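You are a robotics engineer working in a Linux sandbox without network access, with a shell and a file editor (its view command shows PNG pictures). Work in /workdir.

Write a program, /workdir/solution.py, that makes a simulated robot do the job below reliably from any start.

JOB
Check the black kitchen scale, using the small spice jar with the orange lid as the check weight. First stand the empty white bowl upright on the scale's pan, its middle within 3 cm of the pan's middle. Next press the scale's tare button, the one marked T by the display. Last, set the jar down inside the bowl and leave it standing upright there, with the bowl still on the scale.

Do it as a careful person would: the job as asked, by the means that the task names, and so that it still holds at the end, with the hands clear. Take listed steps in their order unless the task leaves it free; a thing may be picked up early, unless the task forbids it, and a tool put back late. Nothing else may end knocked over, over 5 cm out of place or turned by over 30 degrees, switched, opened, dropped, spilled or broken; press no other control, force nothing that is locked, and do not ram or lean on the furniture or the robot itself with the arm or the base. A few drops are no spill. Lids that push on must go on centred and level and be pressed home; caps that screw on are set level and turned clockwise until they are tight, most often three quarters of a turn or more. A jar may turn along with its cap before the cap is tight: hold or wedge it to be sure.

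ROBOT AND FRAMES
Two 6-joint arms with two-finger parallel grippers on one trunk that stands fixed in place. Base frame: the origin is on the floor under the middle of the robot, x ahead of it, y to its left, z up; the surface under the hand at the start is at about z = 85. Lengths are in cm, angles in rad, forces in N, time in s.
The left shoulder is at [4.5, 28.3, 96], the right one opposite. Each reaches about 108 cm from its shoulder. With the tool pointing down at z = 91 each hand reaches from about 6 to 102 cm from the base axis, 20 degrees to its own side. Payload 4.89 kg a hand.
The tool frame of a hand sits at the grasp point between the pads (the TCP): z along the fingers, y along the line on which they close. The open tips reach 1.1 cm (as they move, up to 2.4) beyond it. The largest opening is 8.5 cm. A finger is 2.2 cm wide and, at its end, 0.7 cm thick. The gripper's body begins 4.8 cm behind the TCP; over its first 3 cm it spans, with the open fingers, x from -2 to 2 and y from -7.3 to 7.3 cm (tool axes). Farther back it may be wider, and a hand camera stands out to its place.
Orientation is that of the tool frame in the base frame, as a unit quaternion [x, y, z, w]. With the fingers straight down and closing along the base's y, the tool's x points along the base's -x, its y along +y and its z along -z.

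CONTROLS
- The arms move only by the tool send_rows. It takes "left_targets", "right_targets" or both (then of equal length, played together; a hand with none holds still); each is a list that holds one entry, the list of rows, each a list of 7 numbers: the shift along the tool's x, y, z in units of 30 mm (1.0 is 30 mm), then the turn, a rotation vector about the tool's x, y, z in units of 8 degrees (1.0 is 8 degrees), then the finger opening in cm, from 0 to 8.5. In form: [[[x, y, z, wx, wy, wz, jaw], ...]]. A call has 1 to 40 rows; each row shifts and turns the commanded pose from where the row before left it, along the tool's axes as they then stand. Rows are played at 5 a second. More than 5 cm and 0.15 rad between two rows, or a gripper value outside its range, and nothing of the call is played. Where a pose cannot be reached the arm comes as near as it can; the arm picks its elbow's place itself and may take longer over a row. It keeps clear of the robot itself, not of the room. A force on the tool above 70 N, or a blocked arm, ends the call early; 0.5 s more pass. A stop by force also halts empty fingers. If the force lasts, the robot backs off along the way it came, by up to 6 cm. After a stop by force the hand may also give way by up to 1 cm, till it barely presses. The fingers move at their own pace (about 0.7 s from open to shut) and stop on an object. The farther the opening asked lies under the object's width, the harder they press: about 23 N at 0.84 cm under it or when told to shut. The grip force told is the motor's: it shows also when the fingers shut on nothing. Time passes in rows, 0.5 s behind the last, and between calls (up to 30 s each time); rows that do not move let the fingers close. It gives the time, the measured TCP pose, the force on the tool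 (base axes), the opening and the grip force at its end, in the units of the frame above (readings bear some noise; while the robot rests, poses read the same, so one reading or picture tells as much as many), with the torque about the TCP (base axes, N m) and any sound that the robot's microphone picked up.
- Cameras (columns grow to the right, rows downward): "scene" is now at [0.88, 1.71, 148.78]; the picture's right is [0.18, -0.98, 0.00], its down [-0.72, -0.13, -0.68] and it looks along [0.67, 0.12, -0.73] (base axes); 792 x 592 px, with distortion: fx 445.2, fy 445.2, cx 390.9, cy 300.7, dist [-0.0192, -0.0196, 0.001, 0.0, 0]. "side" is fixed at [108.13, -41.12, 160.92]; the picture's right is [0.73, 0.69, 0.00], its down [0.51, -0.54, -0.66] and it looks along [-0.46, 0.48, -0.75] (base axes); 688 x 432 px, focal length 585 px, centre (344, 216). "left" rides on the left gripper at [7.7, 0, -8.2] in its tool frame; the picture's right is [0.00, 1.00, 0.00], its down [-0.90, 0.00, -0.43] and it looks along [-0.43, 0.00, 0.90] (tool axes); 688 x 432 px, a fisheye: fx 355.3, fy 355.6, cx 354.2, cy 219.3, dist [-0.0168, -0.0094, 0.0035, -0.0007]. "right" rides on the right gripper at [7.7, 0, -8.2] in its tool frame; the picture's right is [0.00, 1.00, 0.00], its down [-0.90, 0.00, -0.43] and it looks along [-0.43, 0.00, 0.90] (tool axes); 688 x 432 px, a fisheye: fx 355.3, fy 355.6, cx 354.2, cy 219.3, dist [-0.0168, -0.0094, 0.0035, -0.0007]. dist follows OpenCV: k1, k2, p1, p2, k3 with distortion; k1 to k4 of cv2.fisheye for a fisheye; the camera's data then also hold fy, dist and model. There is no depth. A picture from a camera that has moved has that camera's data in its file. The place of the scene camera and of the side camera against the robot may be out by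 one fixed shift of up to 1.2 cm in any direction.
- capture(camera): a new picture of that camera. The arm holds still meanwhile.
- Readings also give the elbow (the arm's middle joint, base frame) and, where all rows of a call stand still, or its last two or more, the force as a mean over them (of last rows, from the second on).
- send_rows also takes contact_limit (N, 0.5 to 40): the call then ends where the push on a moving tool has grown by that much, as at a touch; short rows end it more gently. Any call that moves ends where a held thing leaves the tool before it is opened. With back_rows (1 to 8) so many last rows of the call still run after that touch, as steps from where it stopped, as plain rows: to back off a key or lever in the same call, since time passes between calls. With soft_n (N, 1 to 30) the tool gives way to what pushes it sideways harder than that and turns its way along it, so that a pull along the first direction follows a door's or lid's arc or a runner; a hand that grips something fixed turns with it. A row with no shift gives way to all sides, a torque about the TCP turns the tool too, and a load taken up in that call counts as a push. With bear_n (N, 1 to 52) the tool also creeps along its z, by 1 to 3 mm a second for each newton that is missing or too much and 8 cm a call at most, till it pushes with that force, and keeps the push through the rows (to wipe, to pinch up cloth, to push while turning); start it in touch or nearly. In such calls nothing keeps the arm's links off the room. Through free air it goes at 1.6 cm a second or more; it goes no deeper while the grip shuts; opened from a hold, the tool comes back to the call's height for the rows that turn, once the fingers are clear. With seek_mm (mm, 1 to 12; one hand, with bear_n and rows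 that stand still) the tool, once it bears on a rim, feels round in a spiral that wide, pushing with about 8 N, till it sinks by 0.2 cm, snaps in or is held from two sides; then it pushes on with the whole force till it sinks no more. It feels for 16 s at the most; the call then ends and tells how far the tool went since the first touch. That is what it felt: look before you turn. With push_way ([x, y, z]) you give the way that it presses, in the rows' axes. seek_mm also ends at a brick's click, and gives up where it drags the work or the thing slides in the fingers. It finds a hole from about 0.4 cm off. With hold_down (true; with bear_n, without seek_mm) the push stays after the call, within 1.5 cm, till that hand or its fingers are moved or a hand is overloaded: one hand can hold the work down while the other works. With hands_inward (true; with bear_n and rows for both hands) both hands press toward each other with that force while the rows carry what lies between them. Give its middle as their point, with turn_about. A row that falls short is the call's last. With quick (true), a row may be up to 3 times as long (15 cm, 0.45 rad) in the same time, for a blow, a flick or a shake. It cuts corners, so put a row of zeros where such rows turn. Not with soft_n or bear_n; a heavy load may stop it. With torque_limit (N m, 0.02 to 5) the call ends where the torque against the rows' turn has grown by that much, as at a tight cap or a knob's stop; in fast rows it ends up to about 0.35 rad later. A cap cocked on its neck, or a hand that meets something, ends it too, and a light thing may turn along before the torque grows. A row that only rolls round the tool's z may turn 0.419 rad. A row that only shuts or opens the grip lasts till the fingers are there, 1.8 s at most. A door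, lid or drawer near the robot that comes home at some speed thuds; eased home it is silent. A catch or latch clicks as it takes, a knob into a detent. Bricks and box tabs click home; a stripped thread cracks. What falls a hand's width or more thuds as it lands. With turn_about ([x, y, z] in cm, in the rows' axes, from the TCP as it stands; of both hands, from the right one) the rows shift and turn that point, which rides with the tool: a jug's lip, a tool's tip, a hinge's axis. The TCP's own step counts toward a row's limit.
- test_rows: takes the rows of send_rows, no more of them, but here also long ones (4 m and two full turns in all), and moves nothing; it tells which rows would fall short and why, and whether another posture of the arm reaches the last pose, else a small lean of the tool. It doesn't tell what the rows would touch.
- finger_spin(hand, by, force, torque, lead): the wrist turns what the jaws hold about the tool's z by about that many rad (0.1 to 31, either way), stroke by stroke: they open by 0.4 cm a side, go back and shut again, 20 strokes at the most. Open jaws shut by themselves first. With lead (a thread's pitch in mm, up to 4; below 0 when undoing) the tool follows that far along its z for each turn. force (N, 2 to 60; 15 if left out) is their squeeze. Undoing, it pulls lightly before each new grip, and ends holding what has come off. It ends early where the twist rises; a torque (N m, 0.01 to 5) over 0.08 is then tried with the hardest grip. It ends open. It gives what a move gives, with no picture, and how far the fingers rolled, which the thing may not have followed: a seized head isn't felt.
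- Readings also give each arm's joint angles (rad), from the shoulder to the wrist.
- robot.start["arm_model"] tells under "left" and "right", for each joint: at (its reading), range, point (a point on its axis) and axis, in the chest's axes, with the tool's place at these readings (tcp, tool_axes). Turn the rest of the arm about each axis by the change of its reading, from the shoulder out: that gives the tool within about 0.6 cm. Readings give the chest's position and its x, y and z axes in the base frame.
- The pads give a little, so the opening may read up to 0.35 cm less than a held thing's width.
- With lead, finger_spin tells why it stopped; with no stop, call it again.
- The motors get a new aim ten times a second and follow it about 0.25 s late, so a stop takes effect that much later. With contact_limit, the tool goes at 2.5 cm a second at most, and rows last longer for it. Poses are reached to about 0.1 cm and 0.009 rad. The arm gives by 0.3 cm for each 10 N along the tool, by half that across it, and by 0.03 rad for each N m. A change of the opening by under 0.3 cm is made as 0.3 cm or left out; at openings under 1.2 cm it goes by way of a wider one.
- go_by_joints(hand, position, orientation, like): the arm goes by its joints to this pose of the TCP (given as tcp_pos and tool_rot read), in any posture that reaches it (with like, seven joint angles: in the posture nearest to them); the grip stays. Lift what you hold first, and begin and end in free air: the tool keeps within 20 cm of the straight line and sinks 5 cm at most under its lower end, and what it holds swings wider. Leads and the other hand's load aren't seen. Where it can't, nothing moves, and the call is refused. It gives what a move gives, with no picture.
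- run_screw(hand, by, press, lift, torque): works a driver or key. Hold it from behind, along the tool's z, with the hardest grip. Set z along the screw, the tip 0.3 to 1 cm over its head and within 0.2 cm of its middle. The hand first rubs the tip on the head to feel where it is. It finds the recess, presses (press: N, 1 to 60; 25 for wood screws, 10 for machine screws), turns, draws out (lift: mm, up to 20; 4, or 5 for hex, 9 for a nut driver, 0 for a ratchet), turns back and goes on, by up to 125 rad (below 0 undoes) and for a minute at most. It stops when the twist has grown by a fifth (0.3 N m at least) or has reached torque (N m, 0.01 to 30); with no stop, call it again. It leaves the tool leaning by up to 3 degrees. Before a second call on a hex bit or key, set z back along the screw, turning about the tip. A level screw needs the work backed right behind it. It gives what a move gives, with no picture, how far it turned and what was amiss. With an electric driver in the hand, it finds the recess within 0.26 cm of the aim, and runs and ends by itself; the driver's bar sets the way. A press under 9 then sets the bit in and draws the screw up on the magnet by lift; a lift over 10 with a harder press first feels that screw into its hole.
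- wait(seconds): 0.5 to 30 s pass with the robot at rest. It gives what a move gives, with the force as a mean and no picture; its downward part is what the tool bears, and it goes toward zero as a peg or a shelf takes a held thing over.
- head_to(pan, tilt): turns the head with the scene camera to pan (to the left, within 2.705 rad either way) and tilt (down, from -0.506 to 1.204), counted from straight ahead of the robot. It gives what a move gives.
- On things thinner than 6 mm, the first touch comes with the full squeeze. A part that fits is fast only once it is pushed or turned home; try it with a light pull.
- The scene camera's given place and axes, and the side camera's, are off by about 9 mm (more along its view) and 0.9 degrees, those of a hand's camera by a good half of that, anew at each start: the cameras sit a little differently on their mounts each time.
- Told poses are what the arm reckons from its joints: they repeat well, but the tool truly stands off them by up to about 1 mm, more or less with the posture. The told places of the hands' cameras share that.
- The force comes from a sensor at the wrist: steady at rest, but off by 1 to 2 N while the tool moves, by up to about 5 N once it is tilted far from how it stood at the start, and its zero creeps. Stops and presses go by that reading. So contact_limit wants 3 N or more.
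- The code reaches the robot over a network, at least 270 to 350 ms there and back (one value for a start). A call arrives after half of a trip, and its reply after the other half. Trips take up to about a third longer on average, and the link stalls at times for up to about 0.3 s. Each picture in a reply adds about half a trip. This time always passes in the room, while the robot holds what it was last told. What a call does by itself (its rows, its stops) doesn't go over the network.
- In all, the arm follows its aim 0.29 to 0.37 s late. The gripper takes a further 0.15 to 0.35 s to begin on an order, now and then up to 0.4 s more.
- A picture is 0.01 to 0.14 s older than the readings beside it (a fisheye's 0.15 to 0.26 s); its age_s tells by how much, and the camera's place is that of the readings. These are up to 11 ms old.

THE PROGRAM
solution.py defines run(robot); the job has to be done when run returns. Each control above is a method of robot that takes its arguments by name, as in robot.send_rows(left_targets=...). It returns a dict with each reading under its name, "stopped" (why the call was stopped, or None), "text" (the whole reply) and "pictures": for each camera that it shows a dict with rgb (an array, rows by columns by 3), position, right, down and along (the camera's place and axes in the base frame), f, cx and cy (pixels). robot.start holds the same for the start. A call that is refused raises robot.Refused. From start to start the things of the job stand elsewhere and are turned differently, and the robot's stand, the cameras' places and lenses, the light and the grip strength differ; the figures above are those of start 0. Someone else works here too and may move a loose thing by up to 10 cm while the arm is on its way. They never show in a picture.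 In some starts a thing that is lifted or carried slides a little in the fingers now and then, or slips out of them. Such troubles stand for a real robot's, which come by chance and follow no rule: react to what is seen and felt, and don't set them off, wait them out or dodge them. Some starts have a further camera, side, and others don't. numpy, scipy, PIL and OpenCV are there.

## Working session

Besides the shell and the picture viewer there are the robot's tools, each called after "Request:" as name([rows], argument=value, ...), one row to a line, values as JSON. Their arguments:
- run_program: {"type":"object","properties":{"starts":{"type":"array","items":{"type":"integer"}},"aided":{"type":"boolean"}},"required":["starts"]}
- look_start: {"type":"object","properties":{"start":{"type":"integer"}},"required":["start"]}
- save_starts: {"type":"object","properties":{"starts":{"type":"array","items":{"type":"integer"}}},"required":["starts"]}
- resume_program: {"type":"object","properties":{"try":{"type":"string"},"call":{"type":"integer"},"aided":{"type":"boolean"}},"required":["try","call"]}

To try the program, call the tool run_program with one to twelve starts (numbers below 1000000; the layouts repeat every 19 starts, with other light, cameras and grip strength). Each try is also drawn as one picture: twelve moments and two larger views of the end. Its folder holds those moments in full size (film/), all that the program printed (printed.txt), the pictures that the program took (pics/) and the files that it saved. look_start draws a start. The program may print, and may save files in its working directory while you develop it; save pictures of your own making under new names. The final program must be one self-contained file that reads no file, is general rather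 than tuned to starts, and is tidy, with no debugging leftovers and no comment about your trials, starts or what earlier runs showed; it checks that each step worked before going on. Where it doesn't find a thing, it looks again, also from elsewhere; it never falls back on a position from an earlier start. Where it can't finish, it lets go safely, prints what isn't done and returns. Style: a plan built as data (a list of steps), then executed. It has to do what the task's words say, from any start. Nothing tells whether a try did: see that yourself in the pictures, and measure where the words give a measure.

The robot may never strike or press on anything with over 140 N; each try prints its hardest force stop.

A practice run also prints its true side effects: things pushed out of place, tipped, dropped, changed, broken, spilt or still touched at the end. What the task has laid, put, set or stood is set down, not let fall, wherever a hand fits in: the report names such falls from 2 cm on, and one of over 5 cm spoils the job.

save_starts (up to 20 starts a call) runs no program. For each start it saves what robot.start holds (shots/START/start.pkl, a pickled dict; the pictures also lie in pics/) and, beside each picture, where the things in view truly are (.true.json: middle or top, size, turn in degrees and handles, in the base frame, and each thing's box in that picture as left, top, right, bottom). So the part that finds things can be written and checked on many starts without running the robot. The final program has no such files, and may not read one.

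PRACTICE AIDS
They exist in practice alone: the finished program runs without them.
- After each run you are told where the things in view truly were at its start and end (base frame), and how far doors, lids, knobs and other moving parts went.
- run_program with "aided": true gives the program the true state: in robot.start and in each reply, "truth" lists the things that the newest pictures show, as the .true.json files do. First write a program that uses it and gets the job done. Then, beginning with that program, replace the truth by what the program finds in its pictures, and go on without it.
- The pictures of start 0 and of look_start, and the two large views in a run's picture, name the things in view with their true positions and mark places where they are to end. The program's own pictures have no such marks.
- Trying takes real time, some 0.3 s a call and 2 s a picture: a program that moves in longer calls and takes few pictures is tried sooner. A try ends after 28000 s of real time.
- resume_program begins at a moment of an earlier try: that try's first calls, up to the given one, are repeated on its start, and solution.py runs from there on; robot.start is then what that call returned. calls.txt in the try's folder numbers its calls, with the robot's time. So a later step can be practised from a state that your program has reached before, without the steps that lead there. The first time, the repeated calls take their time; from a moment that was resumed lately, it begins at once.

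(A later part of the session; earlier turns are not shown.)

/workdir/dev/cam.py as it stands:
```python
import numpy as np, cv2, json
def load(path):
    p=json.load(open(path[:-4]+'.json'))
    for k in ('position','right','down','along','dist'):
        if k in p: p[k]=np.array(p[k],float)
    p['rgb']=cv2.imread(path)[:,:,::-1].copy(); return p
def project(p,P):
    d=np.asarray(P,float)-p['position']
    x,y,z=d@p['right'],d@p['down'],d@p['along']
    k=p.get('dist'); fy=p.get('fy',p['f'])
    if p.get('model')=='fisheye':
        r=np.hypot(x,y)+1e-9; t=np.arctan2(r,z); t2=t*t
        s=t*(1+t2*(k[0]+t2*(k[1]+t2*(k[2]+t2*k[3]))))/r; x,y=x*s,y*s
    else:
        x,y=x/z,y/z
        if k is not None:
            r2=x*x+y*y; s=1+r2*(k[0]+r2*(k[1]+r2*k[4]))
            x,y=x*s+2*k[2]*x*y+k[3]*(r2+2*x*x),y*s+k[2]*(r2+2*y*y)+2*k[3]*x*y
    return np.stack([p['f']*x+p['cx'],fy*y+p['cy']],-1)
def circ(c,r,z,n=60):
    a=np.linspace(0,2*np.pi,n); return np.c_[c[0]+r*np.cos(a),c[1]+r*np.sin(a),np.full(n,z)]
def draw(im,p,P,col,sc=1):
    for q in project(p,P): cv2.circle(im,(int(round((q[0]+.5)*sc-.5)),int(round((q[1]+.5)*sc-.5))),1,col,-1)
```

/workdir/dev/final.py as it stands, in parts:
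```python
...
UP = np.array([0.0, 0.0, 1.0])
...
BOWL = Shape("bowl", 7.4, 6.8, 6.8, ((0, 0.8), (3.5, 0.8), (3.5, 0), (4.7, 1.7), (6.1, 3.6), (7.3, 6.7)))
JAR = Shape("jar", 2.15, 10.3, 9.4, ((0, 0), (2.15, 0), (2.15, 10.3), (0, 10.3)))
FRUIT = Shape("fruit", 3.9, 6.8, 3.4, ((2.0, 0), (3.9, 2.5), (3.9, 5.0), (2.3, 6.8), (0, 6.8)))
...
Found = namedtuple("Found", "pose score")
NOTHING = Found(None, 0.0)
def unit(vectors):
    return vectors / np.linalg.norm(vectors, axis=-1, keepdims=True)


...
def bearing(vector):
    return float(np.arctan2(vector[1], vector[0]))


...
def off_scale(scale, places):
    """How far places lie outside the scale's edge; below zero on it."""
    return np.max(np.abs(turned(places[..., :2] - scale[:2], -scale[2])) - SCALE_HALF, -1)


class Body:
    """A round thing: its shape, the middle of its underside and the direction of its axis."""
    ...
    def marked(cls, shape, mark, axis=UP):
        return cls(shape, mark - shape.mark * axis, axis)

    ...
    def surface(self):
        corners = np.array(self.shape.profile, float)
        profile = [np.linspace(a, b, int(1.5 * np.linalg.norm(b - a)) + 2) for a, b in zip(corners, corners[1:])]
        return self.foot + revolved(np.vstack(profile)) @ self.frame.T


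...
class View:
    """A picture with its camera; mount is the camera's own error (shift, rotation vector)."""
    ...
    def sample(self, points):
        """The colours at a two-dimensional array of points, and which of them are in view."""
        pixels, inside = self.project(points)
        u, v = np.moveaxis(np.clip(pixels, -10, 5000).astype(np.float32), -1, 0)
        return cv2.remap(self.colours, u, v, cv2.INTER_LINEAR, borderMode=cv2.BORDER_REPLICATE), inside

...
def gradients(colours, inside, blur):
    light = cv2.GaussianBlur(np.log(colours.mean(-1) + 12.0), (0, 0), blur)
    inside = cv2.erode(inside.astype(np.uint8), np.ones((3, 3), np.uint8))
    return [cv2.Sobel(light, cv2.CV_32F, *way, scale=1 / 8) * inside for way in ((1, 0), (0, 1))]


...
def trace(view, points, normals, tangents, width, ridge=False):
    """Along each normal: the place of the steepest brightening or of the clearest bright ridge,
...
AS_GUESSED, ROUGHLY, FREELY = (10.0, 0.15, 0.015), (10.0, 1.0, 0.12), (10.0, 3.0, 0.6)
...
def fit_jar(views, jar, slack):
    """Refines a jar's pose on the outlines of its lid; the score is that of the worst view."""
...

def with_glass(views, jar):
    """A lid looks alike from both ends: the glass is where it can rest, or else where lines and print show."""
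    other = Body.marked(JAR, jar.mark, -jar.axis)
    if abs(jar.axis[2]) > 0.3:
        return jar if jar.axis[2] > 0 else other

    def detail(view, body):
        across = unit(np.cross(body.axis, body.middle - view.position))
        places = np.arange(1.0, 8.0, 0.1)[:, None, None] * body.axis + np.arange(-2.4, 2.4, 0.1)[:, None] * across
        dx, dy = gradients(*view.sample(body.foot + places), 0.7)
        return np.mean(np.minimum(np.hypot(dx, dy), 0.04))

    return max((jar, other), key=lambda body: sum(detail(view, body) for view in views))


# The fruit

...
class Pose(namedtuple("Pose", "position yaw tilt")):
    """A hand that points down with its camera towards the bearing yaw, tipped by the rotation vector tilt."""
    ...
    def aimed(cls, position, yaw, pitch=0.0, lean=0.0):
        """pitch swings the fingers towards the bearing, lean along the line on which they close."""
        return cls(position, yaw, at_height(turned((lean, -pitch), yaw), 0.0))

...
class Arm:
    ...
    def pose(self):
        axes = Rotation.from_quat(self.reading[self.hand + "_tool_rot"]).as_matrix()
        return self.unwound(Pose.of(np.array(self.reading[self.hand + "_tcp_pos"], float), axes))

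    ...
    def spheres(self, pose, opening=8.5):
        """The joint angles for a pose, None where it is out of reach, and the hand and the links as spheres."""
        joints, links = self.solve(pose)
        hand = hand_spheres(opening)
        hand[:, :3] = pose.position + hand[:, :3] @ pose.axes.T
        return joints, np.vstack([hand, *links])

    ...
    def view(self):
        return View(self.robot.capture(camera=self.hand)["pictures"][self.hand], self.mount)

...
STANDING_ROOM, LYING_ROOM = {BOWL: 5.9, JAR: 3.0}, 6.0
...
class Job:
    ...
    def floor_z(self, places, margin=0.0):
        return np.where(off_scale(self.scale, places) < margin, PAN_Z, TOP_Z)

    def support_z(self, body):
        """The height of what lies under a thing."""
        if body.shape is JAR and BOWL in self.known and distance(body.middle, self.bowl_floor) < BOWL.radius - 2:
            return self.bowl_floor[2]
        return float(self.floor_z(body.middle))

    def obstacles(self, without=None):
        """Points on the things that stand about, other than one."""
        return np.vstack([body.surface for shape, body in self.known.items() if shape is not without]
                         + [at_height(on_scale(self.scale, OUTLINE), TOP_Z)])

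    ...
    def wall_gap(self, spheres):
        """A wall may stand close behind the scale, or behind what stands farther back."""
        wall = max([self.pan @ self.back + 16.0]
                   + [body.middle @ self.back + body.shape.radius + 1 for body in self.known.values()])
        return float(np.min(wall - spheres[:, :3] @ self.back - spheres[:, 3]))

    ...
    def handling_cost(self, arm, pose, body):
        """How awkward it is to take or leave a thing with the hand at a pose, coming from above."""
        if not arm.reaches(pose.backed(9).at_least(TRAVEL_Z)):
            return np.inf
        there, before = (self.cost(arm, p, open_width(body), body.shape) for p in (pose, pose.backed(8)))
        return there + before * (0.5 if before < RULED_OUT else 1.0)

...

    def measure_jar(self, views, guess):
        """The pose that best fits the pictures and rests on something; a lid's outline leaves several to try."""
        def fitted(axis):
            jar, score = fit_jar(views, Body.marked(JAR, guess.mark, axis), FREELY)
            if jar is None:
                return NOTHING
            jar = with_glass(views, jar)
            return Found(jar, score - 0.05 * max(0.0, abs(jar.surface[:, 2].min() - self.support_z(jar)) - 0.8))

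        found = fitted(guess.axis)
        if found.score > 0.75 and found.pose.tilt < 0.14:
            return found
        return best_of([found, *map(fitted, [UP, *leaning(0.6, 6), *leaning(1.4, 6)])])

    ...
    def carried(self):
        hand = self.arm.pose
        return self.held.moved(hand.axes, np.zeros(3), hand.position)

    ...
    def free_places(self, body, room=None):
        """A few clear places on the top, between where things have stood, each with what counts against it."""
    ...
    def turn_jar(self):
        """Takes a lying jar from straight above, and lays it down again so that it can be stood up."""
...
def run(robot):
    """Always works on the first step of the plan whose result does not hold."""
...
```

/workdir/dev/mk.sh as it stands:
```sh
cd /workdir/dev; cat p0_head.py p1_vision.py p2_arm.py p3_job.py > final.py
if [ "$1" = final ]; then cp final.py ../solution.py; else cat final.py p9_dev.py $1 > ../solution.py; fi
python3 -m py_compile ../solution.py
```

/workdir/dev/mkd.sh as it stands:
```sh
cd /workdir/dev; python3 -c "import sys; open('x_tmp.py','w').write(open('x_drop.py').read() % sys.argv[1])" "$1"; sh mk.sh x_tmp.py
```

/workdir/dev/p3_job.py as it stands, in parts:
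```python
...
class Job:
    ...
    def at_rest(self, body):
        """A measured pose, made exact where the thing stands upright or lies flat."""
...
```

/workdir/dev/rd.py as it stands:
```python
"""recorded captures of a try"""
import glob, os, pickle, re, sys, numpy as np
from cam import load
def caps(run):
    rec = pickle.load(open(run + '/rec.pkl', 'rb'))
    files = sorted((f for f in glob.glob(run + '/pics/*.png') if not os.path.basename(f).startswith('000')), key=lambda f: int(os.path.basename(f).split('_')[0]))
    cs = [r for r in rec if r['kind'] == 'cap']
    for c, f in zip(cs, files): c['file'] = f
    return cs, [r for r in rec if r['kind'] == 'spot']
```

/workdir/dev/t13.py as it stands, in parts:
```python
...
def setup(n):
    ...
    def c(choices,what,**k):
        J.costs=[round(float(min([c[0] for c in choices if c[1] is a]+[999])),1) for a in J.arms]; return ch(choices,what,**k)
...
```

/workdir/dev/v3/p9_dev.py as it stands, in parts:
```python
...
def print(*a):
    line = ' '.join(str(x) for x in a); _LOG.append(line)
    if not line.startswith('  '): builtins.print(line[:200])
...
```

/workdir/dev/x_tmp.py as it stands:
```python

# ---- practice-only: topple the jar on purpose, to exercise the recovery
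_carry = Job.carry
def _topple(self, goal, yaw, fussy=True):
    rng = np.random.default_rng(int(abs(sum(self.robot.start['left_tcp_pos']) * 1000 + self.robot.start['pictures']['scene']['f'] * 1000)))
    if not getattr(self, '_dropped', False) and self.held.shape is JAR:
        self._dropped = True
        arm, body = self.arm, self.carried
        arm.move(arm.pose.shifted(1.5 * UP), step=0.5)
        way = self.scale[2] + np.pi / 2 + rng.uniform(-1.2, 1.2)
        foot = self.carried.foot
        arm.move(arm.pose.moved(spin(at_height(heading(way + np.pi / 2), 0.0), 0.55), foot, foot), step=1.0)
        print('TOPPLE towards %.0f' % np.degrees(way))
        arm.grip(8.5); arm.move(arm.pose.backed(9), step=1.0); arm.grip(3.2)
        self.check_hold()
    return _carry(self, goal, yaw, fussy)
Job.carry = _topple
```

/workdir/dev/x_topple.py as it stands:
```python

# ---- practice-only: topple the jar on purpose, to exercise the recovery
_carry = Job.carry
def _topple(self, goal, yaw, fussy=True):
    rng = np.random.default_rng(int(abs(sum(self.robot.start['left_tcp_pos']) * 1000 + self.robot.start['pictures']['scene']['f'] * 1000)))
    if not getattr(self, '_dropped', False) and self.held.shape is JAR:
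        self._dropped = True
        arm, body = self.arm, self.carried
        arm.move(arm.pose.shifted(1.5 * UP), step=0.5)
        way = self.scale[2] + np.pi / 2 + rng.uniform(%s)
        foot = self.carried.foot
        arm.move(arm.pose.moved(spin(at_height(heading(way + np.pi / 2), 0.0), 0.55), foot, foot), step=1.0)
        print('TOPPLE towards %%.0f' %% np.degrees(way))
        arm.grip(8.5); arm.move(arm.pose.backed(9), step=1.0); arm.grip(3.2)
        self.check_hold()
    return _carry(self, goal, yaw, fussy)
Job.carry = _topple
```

View /workdir/dev/a.png

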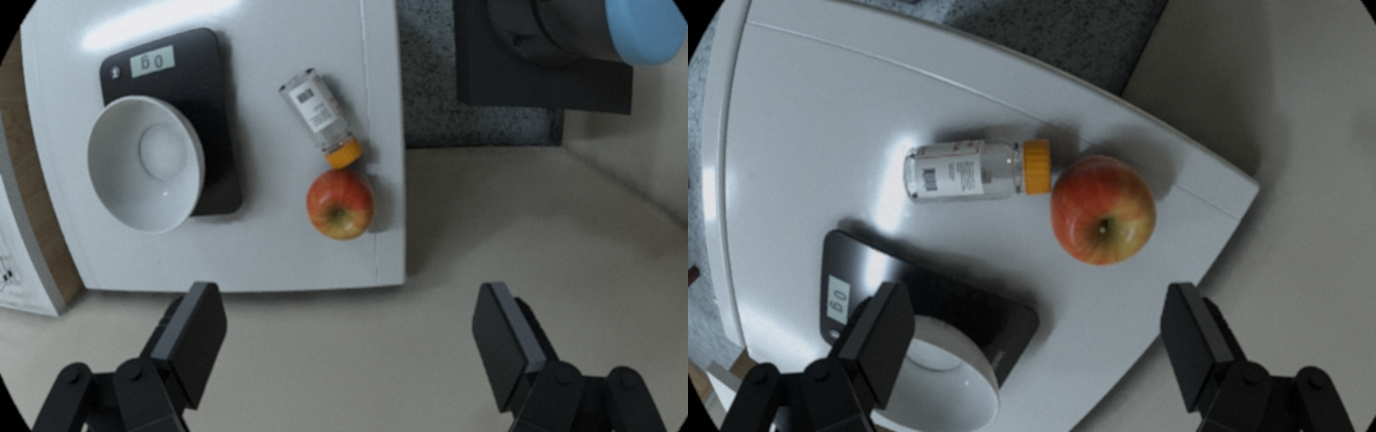

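```bash
cd /workdir/dev; cat > t14.py <<'E'
import pickle, numpy as np
from final import *
from t13 import setup
from rd import caps
np.set_printoptions(precision=2,suppress=True,linewidth=200)
r=pickle.load(open('../runs/022_start54/rec.pkl','rb'))
x=r[-1]
J=setup(54%19); J.scale=x['scale']
J.known={s:Body(s,*x['known'][s.name]) for s in (BOWL,JAR,FRUIT)}
J.pick_places=[np.array([73.5,54.5,88]),np.array([34.1,47.3,90])]
a=unit(np.array([-0.42,0.9,0])); jar=J.known[JAR]=Body.marked(JAR,np.array([34,54.9,87.15])+4.25*a,a); arm=J.arms[0]
print(jar.middle,jar.tilt)
for along,side in product((4.0,5.5,7.0),(0,np.pi)):
    g=Pose.aimed(jar.foot+along*jar.axis+0.7*UP,bearing(jar.axis)+side); print(along,side,round(J.handling_cost(arm,g,jar),1))
print(J.free_places(jar,LYING_ROOM))
class Done(Exception): pass
def tk(*a): raise Done()
J.take=tk
try: J.turn_jar()
except Exception as e: print(repr(e),J.costs)
print([k['scale'] for k in r[-3:]])
E
python3 t14.py
```

```text
[34.   54.9  87.15] 1.5707963267948966
4.0 0 1.6
4.0 3.141592653589793 4.4
5.5 0 1.7
5.5 3.141592653589793 4.8
7.0 0 4.0
7.0 3.141592653589793 5.0
[(array([34.05, 51.45, 85.  ]), np.float64(4.068502564510503)), (array([69.91, 54.54, 85.  ]), np.float64(37.066931201129606))]
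Done() [11.5, 999.0]
[array([52.99, 53.99,  0.01]), array([52.99, 53.99,  0.01]), array([52.99, 53.99,  0.01])]
```

```bash
cd /workdir/dev; cat rd.py; cat >> t14.py <<'E'
cs=caps('../runs/022_start54')[0]
print(cs[-1].keys())
views=[View(c['pic'] if 'pic' in c else c['picture'],c['mount']['left']) for c in cs[-2:]]
f=J.measure_jar(views,Body(JAR,*x['known']['jar'])); print(f.pose.middle,f.pose.axis,f.score)
E
python3 t14.py | tail -3
```

```text
"""recorded captures of a try"""
import glob, os, pickle, re, sys, numpy as np
from cam import load
def caps(run):
    rec = pickle.load(open(run + '/rec.pkl', 'rb'))
    files = sorted((f for f in glob.glob(run + '/pics/*.png') if not os.path.basename(f).startswith('000')), key=lambda f: int(os.path.basename(f).split('_')[0]))
    cs = [r for r in rec if r['kind'] == 'cap']
    for c, f in zip(cs, files): c['file'] = f
    return cs, [r for r in rec if r['kind'] == 'spot']
Done() [11.5, 999.0]
[array([52.99, 53.99,  0.01]), array([52.99, 53.99,  0.01]), array([52.99, 53.99,  0.01])]
dict_keys(['kind', 'n', 'cam', 'truth', 'scale', 'known', 'held', 'mount', 'pose', 'jaw', 'file'])Traceback (most recent call last):
  File "/workdir/dev/t14.py", line 24, in <module>
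    views=[View(c['pic'] if 'pic' in c else c['picture'],c['mount']['left']) for c in cs[-2:]]
                                            ~^^^^^^^^^^^
KeyError: 'picture'
```

```bash
cd /workdir/dev; cat cam.py | head -20; sed -i "s/View(c\['pic'\] if 'pic' in c else c\['picture'\],/View(load(c['file']),/; s/^from rd import caps/from rd import caps, load/" t14.py; python3 t14.py | tail -1
```

```text
import numpy as np, cv2, json
def load(path):
    p=json.load(open(path[:-4]+'.json'))
    for k in ('position','right','down','along','dist'):
        if k in p: p[k]=np.array(p[k],float)
    p['rgb']=cv2.imread(path)[:,:,::-1].copy(); return p
def project(p,P):
    d=np.asarray(P,float)-p['position']
    x,y,z=d@p['right'],d@p['down'],d@p['along']
    k=p.get('dist'); fy=p.get('fy',p['f'])
    if p.get('model')=='fisheye':
        r=np.hypot(x,y)+1e-9; t=np.arctan2(r,z); t2=t*t
        s=t*(1+t2*(k[0]+t2*(k[1]+t2*(k[2]+t2*k[3]))))/r; x,y=x*s,y*s
    else:
        x,y=x/z,y/z
        if k is not None:
            r2=x*x+y*y; s=1+r2*(k[0]+r2*(k[1]+r2*k[4]))
            x,y=x*s+2*k[2]*x*y+k[3]*(r2+2*x*x),y*s+k[2]*(r2+2*y*y)+2*k[3]*x*y
    return np.stack([p['f']*x+p['cx'],fy*y+p['cy']],-1)
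def circ(c,r,z,n=60):
[30.35 62.57 87.06] [ 0.43 -0.9   0.06] 0.8946243999301193
```

```bash
cd /workdir/dev; python3 - <<'E'
def between(fn, a, b, new):
    s=open(fn).read(); i=s.index(a); j=s.index(b,i); open(fn,'w').write(s[:i]+new+s[j:])
between('p1_vision.py','def with_glass(','# The fruit','''def glass_detail(view, jar):
    """How much of lines and print a picture shows where a jar's glass would be."""
    across = unit(np.cross(jar.axis, jar.middle - view.position))
    places = np.arange(1.0, 8.0, 0.1)[:, None, None] * jar.axis + np.arange(-2.4, 2.4, 0.1)[:, None] * across
    dx, dy = gradients(*view.sample(jar.foot + places), 0.7)
    return np.mean(np.minimum(np.hypot(dx, dy), 0.04))


''')
between('p3_job.py','    def measure_jar(self','        found = fitted(guess.axis)','''    def misplacement(self, jar):
        """By how much more than the noise a jar would hang in the air or stick in other things."""
        afloat = abs(jar.surface[:, 2].min() - self.support_z(jar))
        stuck = JAR.radius - cdist(jar.foot + np.arange(2.0, 8.5)[:, None] * jar.axis, self.obstacles(JAR)).min()
        return max(0.0, afloat - 0.8) + max(0.0, stuck - 0.8)

    def measure_jar(self, views, guess):
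        """The pose that best fits the pictures and rests on something. A lid's outline leaves several
        to try, and looks alike from both ends: the glass is where it has room, and where it shows."""
        def fitted(axis):
            jar, score = fit_jar(views, Body.marked(JAR, guess.mark, axis), FREELY)
            if jar is None:
                return NOTHING
            ends = [Body.marked(JAR, jar.mark, way) for way in (jar.axis, -jar.axis) if way[2] > -0.3]
            least = min(map(self.misplacement, ends))
            jar = max((end for end in ends if self.misplacement(end) < least + 0.5),
                      key=lambda end: sum(glass_detail(view, end) for view in views))
            return Found(jar, score - 0.05 * self.misplacement(jar))

''')
E
sh mk.sh; python3 t14.py | tail -1; cat > t19.py <<'E'
# two-view jar measurements of all aided runs, replayed against the truth
import glob, sys, numpy as np
from multiprocessing import Pool
from final import *
from t13 import setup
from rd import caps, load
J=setup(0)
def one(run):
    out=[]
    try: cs=caps(run)[0]; tr=open(run+'/trace.txt').read().split('\n')
    except Exception: return out
    by={c['n']:i for i,c in enumerate(cs)}
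    for a,b in zip(tr,tr[1:]):
        if b.startswith('    fit_jar') and ' cap ' in a:
            i=by[int(a.split()[0][1:])]; c=cs[i]; t=c['truth'].get('spice jar')
            if not t or 'file' not in c: continue
            if t['tilt']<5 and np.random.default_rng(i).random()<0.7: continue
            J.scale=c['scale']; J.known={s:Body(s,*c['known'][s.name]) for s in (BOWL,JAR,FRUIT) if s.name in c['known']}
            views=[View(load(k['file']),k['mount'][k['cam']]) for k in cs[i-1:i+1]]
            f=J.measure_jar(views,J.known[JAR])
            out.append((run[8:],c['n'],t['tilt'],None if f.pose is None else (round(np.degrees(f.pose.tilt)),round(float(np.linalg.norm(f.pose.foot+5*f.pose.axis-t['centre'])),1),round(f.score,2))))
    return out
if __name__=='__main__':
    runs=[r for p in ('011','012','014','015','022') for r in sorted(glob.glob('../runs/%s_start*'%p))]
    with Pool(2) as p: R=sum(p.map(one,runs),[])
    up=[r for r in R if r[2]<5]; print(len(up),'upright, worst',max(r[3][1] for r in up),min(r[3][2] for r in up))
    for r in R:
        if r[2]>=5: print(r)
E
python3 t19.py
```

```text
[33.97 54.9  87.59] [-0.43  0.9  -0.06] 0.8946243999301193
16 upright, worst 0.3 0.85
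('011_start39', 72, 37, (36, 0.1, 0.88))
('011_start39', 77, 37, (37, 0.2, 0.93))
('011_start39', 83, 37, (37, 0.2, 0.95))
('011_start39', 89, 37, (37, 0.2, 0.95))
('011_start39', 95, 37, (37, 0.2, 0.94))
('011_start39', 100, 37, (37, 0.2, 0.95))
('011_start39', 106, 37, (37, 0.2, 0.94))
('011_start39', 111, 37, (37, 0.2, 0.93))
('011_start39', 116, 37, (37, 0.2, 0.94))
('011_start40', 68, 44, (44, 0.2, 0.9))
('011_start40', 80, 44, (41, 0.2, 0.94))
('011_start40', 85, 44, (45, 0.2, 0.95))
('011_start40', 90, 44, (45, 0.2, 0.94))
('011_start40', 95, 44, (42, 0.2, 0.92))
('011_start40', 100, 44, (44, 0.2, 0.94))
('011_start40', 105, 44, (45, 0.2, 0.94))
('011_start40', 110, 44, (43, 0.2, 0.93))
('011_start40', 115, 44, (44, 0.2, 0.93))
('011_start41', 76, 90, (98, 9.0, np.float32(0.59)))
('011_start41', 81, 90, (85, 0.5, np.float64(0.65)))
('011_start41', 86, 90, (85, 0.5, np.float64(0.57)))
('011_start41', 91, 90, (85, 0.5, np.float64(0.61)))
('011_start41', 96, 90, (84, 0.5, np.float64(0.65)))
('011_start41', 101, 90, (85, 0.4, np.float64(0.6)))
('011_start41', 106, 90, (86, 0.5, np.float64(0.61)))
('011_start41', 111, 90, (84, 0.5, np.float64(0.7)))
('011_start41', 116, 90, (84, 0.5, np.float64(0.56)))
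('011_start42', 79, 90, (85, 0.3, 0.65))
('011_start43', 75, 44, (43, 0.1, 0.9))
('011_start43', 80, 44, (45, 0.1, 0.91))
('011_start43', 92, 44, (46, 0.1, 0.91))
('011_start43', 97, 44, (45, 0.1, 0.9))
('011_start43', 102, 44, (44, 0.1, 0.9))
('011_start43', 107, 44, (48, 0.3, 0.88))
('011_start43', 112, 44, (45, 0.0, 0.91))
('011_start43', 117, 44, (45, 0.1, 0.9))
('011_start43', 122, 44, (44, 0.0, 0.91))
('012_start41', 83, 90, (89, 0.3, 0.95))
('012_start43', 74, 45, (45, 0.1, 0.91))
('015_start48', 75, 90, (88, 0.1, 0.86))
('015_start49', 77, 91, (87, 0.2, np.float32(0.54)))
('015_start49', 81, 91, (97, 9.1, np.float32(0.59)))
('015_start49', 85, 91, (83, 0.8, np.float64(0.57)))
('015_start49', 89, 91, (83, 0.8, np.float64(0.56)))
('015_start49', 93, 91, (87, 0.5, np.float32(0.71)))
('015_start49', 97, 91, (86, 0.6, np.float64(0.7)))
('015_start49', 101, 91, (85, 0.7, np.float64(0.7)))
('015_start49', 105, 91, (86, 0.7, np.float32(0.58)))
('015_start49', 109, 91, (83, 0.7, np.float64(0.55)))
('022_start53', 87, 90, (98, 9.1, 0.81))
('022_start53', 102, 90, (86, 0.4, 0.95))
('022_start54', 69, 90, (94, 0.5, 0.89))
```

```bash
cd /workdir/dev; python3 - <<'E'
def sub(fn, a, b):
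    s=open(fn).read(); assert s.count(a)==1,(fn,a,s.count(a)); open(fn,'w').write(s.replace(a,b))
sub('p3_job.py','''            least = min(map(self.misplacement, ends))
            jar = max((end for end in ends if self.misplacement(end) < least + 0.5),
''','''            misplaced = {end: self.misplacement(self.at_rest(end)) for end in ends}
            jar = max((end for end in ends if misplaced[end] < min(misplaced.values()) + 0.7),
''')
E
sh mk.sh; python3 t19.py | grep -v ", 4[45], \|, 37, "
```

```text
16 upright, worst 0.3 0.85
('011_start41', 76, 90, (82, 0.9, np.float64(0.56)))
('011_start41', 81, 90, (85, 0.5, np.float64(0.65)))
('011_start41', 86, 90, (85, 0.5, np.float64(0.57)))
('011_start41', 91, 90, (85, 0.5, np.float64(0.61)))
('011_start41', 96, 90, (84, 0.5, np.float64(0.65)))
('011_start41', 101, 90, (85, 0.4, np.float64(0.6)))
('011_start41', 106, 90, (86, 0.5, np.float64(0.61)))
('011_start41', 111, 90, (84, 0.5, np.float64(0.7)))
('011_start41', 116, 90, (84, 0.5, np.float64(0.56)))
('011_start42', 79, 90, (85, 0.3, 0.65))
('012_start41', 83, 90, (89, 0.3, 0.95))
('015_start48', 75, 90, (88, 0.1, 0.86))
('015_start49', 77, 91, (87, 0.2, np.float32(0.54)))
('015_start49', 81, 91, (86, 0.7, np.float64(0.57)))
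('015_start49', 85, 91, (83, 0.8, np.float64(0.57)))
('015_start49', 89, 91, (83, 0.8, np.float64(0.56)))
('015_start49', 93, 91, (87, 0.5, np.float32(0.71)))
('015_start49', 97, 91, (86, 0.6, np.float64(0.7)))
('015_start49', 101, 91, (85, 0.7, np.float64(0.7)))
('015_start49', 105, 91, (86, 0.7, np.float32(0.58)))
('015_start49', 109, 91, (83, 0.7, np.float64(0.55)))
('022_start53', 87, 90, (82, 0.7, np.float64(0.79)))
('022_start53', 102, 90, (86, 0.4, 0.95))
('022_start54', 69, 90, (94, 0.5, 0.89))
```

```bash
cd /workdir/dev; python3 - <<'E'
s=open('x_topple.py').read().replace("way = self.scale[2] + np.pi / 2 + rng.uniform(%s)","way = bearing(self.pan - self.carried.foot) + rng.uniform(%s)")
open('x_tmp.py','w').write(s % '-1.3, 1.3')
E
sh mk.sh x_tmp.py
```

```text
(no output)
```

Request:
run_program(starts=[54,56,59,61,64], aided=true)

```text
start 54: the program ran to its end; ended at 189 s after 91 calls; force stops 0; side effects: spice jar tipped; picture: runs/023_start54/film.png
truly, at the start (base frame, cm): cereal bowl middle [73.5, 54.5, 88.4], turned 0.0 degrees; kitchen scale pan top [53.0, 55.8, 86.8], turned 0.0 degrees; kitchen scale tare button middle [58.5, 45.4, 86.9], slid to -0.0 (shut 0.0, open 0.2); spice jar middle [34.1, 47.3, 90.0], turned -163.0 degrees; cereal bowl top [73.5, 54.5, 85.8], turned 0.0 degrees; lid middle [34.1, 47.3, 94.4], turned -163.0 degrees; apple middle [33.0, 64.0, 88.3], turned -90.0 degrees; kitchen scale middle [53.0, 54.0, 85.9], turned 0.0 degrees
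truly, at the end (base frame, cm): cereal bowl middle [53.0, 56.2, 90.2], turned 0.0 degrees; kitchen scale pan top [53.0, 55.8, 86.8], turned 0.0 degrees; kitchen scale tare button middle [58.5, 45.4, 86.9], slid to -0.0 (shut 0.0, open 0.2); spice jar middle [38.9, 51.6, 87.2], turned 134.0 degrees; cereal bowl top [53.0, 56.2, 87.6], turned 0.0 degrees; lid middle [42.1, 54.7, 87.2], turned 134.0 degrees; kitchen scale middle [53.0, 54.0, 85.9], turned 0.0 degrees; apple middle [33.0, 64.0, 88.3], turned -90.0 degrees
truly, parts that move: kitchen scale tare button slides from 0 (shut) to 2 (open) mm: -0 at the start, -0 to 1.6 on the way, -0 at the end; top drawer slides from 0 (shut) to 475 (open) mm: 0 at the start, 0 to 0 on the way, 0 at the end
TOPPLE towards 43
stand the jar in the bowl: the jar slipped out of the fingers
stand the jar in the bowl: there is no room or reach to carry the jar
turn a fallen jar so that it can be stood up: the jar is not where it was
stand the jar in the bowl: there is no room or reach to carry the jar
turn a fallen jar so that it can be stood up: the jar is not where it was
stand the jar in the bowl: there is no room or reach to carry the jar
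turn a fallen jar so that it can be stood up: the jar is not where it was
stand the jar in the bowl: there is no room or reach to carry the jar
Not done: turn a fallen jar so that it can be stood up; stand the jar in the bowl.

start 56: the program ran to its end; ended at 344 s after 182 calls; force stops 0; side effects: spice jar/cap on the floor; spice jar broken; spice jar/cap was pushed out of place; picture: runs/023_start56/film.png
truly, at the start (base frame, cm): cereal bowl middle [84.1, -9.2, 88.4], turned -135.0 degrees; kitchen scale pan top [78.3, 10.5, 86.8], turned -45.0 degrees; kitchen scale tare button middle [74.9, -0.8, 86.9], slid to -0.0 (shut 0.0, open 0.2); spice jar middle [66.0, -4.1, 90.0], turned 151.0 degrees; cereal bowl top [84.1, -9.2, 85.8], turned -135.0 degrees; lid middle [66.0, -4.1, 94.4], turned 151.0 degrees; apple middle [70.0, 30.4, 88.3], turned -135.0 degrees; kitchen scale middle [77.1, 9.2, 85.9], turned -45.0 degrees
truly, at the end (base frame, cm): cereal bowl middle [78.4, 11.0, 90.2], turned -149.0 degrees; kitchen scale pan top [78.3, 10.5, 86.8], turned -45.0 degrees; kitchen scale tare button middle [74.9, -0.8, 86.9], slid to -0.0 (shut 0.0, open 0.2); spice jar middle [-1024.9, -2191.4, -5999.0], turned -123.0 degrees; cereal bowl top [78.4, 11.0, 87.6], turned -149.0 degrees; apple middle [70.0, 30.4, 88.3], turned -135.0 degrees
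truly, parts that move: kitchen scale tare button slides from 0 (shut) to 2 (open) mm: -0 at the start, -0 to 1.7 on the way, -0 at the end; top drawer slides from 0 (shut) to 475 (open) mm: 0 at the start, 0 to 0 on the way, 0 at the end
TOPPLE towards -18
stand the jar in the bowl: the jar slipped out of the fingers
stand the jar in the bowl: the jar cannot be found
find the bowl and the jar: the jar cannot be found
find the bowl and the jar: the jar cannot be found
find the bowl and the jar: the jar cannot be found
find the bowl and the jar: the jar cannot be found
Not done: find the bowl and the jar; stand the jar in the bowl.

start 59: the program ran to its end; ended at 248 s after 111 calls; force stops 0; side effects: none; picture: runs/023_start59/film.png
truly, at the start (base frame, cm): cereal bowl middle [72.6, 47.0, 88.4], turned 98.0 degrees; kitchen scale pan top [53.0, 48.3, 86.8], turned 0.0 degrees; kitchen scale tare button middle [58.5, 37.9, 86.9], slid to -0.0 (shut 0.0, open 0.2); spice jar middle [34.0, 42.1, 90.0], turned -96.0 degrees; cereal bowl top [72.6, 47.0, 85.8], turned 98.0 degrees; kitchen scale middle [53.0, 46.5, 85.9], turned 0.0 degrees; lid middle [34.0, 42.1, 94.4], turned -96.0 degrees; apple middle [33.0, 56.5, 88.3], turned -90.0 degrees
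truly, at the end (base frame, cm): cereal bowl middle [52.9, 48.6, 90.2], turned 99.0 degrees; kitchen scale pan top [53.0, 48.3, 86.8], turned 0.0 degrees; kitchen scale tare button middle [58.5, 37.9, 86.9], slid to -0.0 (shut 0.0, open 0.2); spice jar middle [53.1, 48.4, 92.6], turned -99.0 degrees; cereal bowl top [52.9, 48.6, 87.6], turned 99.0 degrees; lid middle [53.1, 48.4, 97.0], turned -99.0 degrees; kitchen scale middle [53.0, 46.5, 85.9], turned 0.0 degrees; apple middle [33.0, 56.5, 88.3], turned -90.0 degrees
truly, parts that move: kitchen scale tare button slides from 0 (shut) to 2 (open) mm: -0 at the start, -0 to 1.5 on the way, -0 at the end; top drawer slides from 0 (shut) to 475 (open) mm: 0 at the start, 0 to 0 on the way, 0 at the end
TOPPLE towards 14
stand the jar in the bowl: the jar slipped out of the fingers
stand the jar in the bowl: there is no room or reach to carry the jar
Done.

start 61: the program ran to its end; ended at 165 s after 70 calls; force stops 0; side effects: spice jar tipped; picture: runs/023_start61/film.png
truly, at the start (base frame, cm): cereal bowl middle [73.0, -6.9, 88.4], turned -54.0 degrees; kitchen scale pan top [85.8, 18.0, 86.8], turned -45.0 degrees; kitchen scale tare button middle [82.4, 6.7, 86.9], slid to -0.0 (shut 0.0, open 0.2); spice jar middle [72.9, 28.5, 90.0], turned 19.0 degrees; cereal bowl top [73.0, -6.9, 85.8], turned -54.0 degrees; lid middle [72.9, 28.5, 94.4], turned 19.0 degrees; apple middle [77.5, 37.9, 88.3], turned -135.0 degrees; kitchen scale middle [84.6, 16.7, 85.9], turned -45.0 degrees
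truly, at the end (base frame, cm): cereal bowl middle [86.2, 18.3, 90.2], turned -54.0 degrees; kitchen scale pan top [85.8, 18.0, 86.8], turned -45.0 degrees; kitchen scale tare button middle [82.4, 6.7, 86.9], slid to -0.0 (shut 0.0, open 0.2); spice jar middle [73.0, 21.1, 87.2], turned -33.0 degrees; cereal bowl top [86.2, 18.3, 87.6], turned -54.0 degrees
truly, parts that move: kitchen scale tare button slides from 0 (shut) to 2 (open) mm: -0 at the start, -0 to 1.5 on the way, -0 at the end
TOPPLE towards -101
stand the jar in the bowl: the jar slipped out of the fingers
stand the jar in the bowl: there is no room or reach to carry the jar
turn a fallen jar so that it can be stood up: there is no room or reach to turn the fallen jar
turn a fallen jar so that it can be stood up: there is no room or reach to turn the fallen jar
turn a fallen jar so that it can be stood up: there is no room or reach to turn the fallen jar
Not done: turn a fallen jar so that it can be stood up; stand the jar in the bowl.

start 64: the program ran to its end; ended at 175 s after 76 calls; force stops 0; side effects: spice jar tipped; picture: runs/023_start64/film.png
truly, at the start (base frame, cm): cereal bowl middle [85.7, -10.7, 88.4], turned 165.0 degrees; kitchen scale pan top [72.8, 4.9, 86.8], turned -45.0 degrees; kitchen scale tare button middle [69.3, -6.4, 86.9], slid to -0.0 (shut 0.0, open 0.2); spice jar middle [56.3, 13.7, 90.0], turned 150.0 degrees; cereal bowl top [85.7, -10.7, 85.8], turned 165.0 degrees; lid middle [56.3, 13.7, 94.4], turned 150.0 degrees; apple middle [64.4, 24.8, 88.3], turned -135.0 degrees; kitchen scale middle [71.5, 3.6, 85.9], turned -45.0 degrees; side plate middle [91.9, -49.5, 92.0], turned -135.0 degrees
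truly, at the end (base frame, cm): cereal bowl middle [72.9, 5.1, 90.2], turned 165.0 degrees; kitchen scale pan top [72.8, 4.9, 86.8], turned -45.0 degrees; kitchen scale tare button middle [69.3, -6.4, 86.9], slid to -0.0 (shut 0.0, open 0.2); spice jar middle [63.6, 13.1, 87.2], turned -68.0 degrees; cereal bowl top [72.9, 5.1, 87.6], turned 165.0 degrees; apple middle [64.4, 24.8, 88.3], turned -135.0 degrees
truly, parts that move: kitchen scale tare button slides from 0 (shut) to 2 (open) mm: -0 at the start, -0 to 1.6 on the way, -0 at the end; top drawer slides from 0 (shut) to 475 (open) mm: 0 at the start, 0 to 0 on the way, 0 at the end; second drawer slides from 0 (shut) to 475 (open) mm: 0 at the start, 0 to 0 on the way, 0 at the end
TOPPLE towards 16
stand the jar in the bowl: the right hand did not get where it was sent
stand the jar in the bowl: there is no room or reach to carry the jar
turn a fallen jar so that it can be stood up: there is no room or reach to turn the fallen jar
turn a fallen jar so that it can be stood up: there is no room or reach to turn the fallen jar
turn a fallen jar so that it can be stood up: there is no room or reach to turn the fallen jar
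Not done: turn a fallen jar so that it can be stood up; stand the jar in the bowl.
```

```bash
cd /workdir/dev; sed -n '/plan turn/,+7p' ../runs/023_start54/trace.txt | head -8 | cut -c1-200; cat > t14.py <<'E'
import pickle, numpy as np
from final import *
from t13 import setup
from rd import caps, load
from PIL import Image
np.set_printoptions(precision=2,suppress=True,linewidth=200)
ims=[]
for n in (61,64):
    cs=caps('../runs/023_start%d'%n)[0]; x=cs[-1]
    J=setup(n%19); J.pick_places=[J.known[BOWL].middle,J.known[JAR].middle]; J.scale=x['scale']
    J.known={s:Body(s,*x['known'][s.name]) for s in (BOWL,JAR,FRUIT) if s.name in x['known']}
    views=[View(load(c['file']),c['mount'][c['cam']]) for c in cs[-2:]]
    jar=J.known[JAR]=J.at_rest(J.measure_jar(views,J.known[JAR]).pose); print(n,jar.middle,jar.axis,x['truth']['spice jar']['centre'],off_scale(J.scale,jar.surface).min())
    for arm in J.ready:
      for along,side in product((2.5,4.0,5.5,7.0,9.4),(0,)):
        g=Pose.aimed(jar.foot+along*jar.axis+0.7*UP,bearing(jar.axis)+side)
        j,s=arm.spheres(g,6.0); c,rad=s[:,:3],s[:,3]
        print(arm.hand,along,side,round(J.handling_cost(arm,g,jar),1),np.array([J.wall_gap(s),np.min(cdist(c,J.obstacles(JAR)).min(1)-rad),np.min(c[:,2]-rad-J.floor_z(c,rad))]))
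    print(J.free_places(jar,LYING_ROOM))
    ims.append(x['file'])
cs=caps('../runs/023_start54')[0]; ims.append([c for c in cs if c['jaw']['left']<6.2 and c['n']>66][0]['file'])
W=Image.new('RGB',(688*2,432*2))
for i,f in enumerate(ims): W.paste(Image.open(f),(688*(i%2),432*(i//2)))
W.save('a.png')
E
python3 t14.py
```

```text
    plan turn the fallen jar left [38.85 50.68 87.85  0.86  0.    0.    0.  ] [34.73 49.16 87.85 -0.71  0.    0.    0.  ] costs [10.6, 999.0]
  #70 t150.5 l n10 cl [38.86, 50.66, 96.79] F [-0.2, 0.7, -0.5] op 6.0 0.1  
  #71 cap left c[53.0, 56.2, 90.2]/0 s[38.9, 51.6, 87.2]/90
    spot_jar mid [39.6 51.6 87.2] tilt 90 score 0.54 err 0.61
turn a fallen jar so that it can be stood up: the jar is not where it was
  #72 t153.2 l n6 cl [38.82, 50.6, 103.8] F [-0.7, 0.9, 0.0] op 6.0 0.0  
  #73 t154.8 l n3 cl [42.52, 54.7, 103.55] F [-1.3, 0.7, 0.5] op 8.52 0.1  
  #74 cap left c[53.0, 56.2, 90.2]/0 s[38.9, 51.6, 87.2]/90
61 [73.13 20.89 87.15] [-0.57 -0.82  0.  ] [73.0, 21.1, 87.2] -0.5047066262746283
left 2.5 0 253.4 [10.12 -0.84 -1.2 ]
left 4.0 0 251.1 [11.6  -0.51 -1.2 ]
left 5.5 0 247.3 [12.79  0.17 -1.2 ]
left 7.0 0 143.9 [13.96  0.96 -1.2 ]
left 9.4 0 142.9 [15.83  1.25 -1.2 ]
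[(array([72.94, 27.12, 85.  ]), np.float64(10.022925869965192)), (array([73.03,  0.68, 85.  ]), np.float64(21.10238989538724)), (array([73. , -6.9, 85. ]), np.float64(27.79396315260953))]
64 [63.79 13.1  87.15] [0.93 0.36 0.  ] [63.6, 13.1, 87.2] -0.2647096804307605
left 2.5 0 5.6 [5.66 0.99 0.6 ]
left 4.0 0 111.1 [ 4.51 -0.06  0.6 ]
left 5.5 0 254.9 [ 3.35 -0.79 -1.2 ]
left 7.0 0 259.6 [ 2.18 -0.99 -1.2 ]
left 9.4 0 577.3 [ 0.3  -1.58 -1.2 ]
right 2.5 0 5.5 [11.55  0.99  0.6 ]
right 4.0 0 110.3 [10.18 -0.06  0.6 ]
right 5.5 0 252.5 [ 8.81 -0.79 -1.2 ]
right 7.0 0 254.6 [ 7.44 -0.99 -1.2 ]
right 9.4 0 362.9 [ 5.24 -1.58 -1.2 ]
[(array([56.98, 13.65, 85.  ]), np.float64(6.868614712476178)), (array([83.71, -8.54, 85.  ]), np.float64(30.203653832208893))]Traceback (most recent call last):
  File "/workdir/dev/t14.py", line 21, in <module>
    cs=caps('../runs/023_start54')[0]; ims.append([c for c in cs if c['jaw']['left']<6.2 and c['n']>66][0]['file'])
                                                                    ~~~~~~~~^^^^^^^^
TypeError: 'NoneType' object is not subscriptable
```

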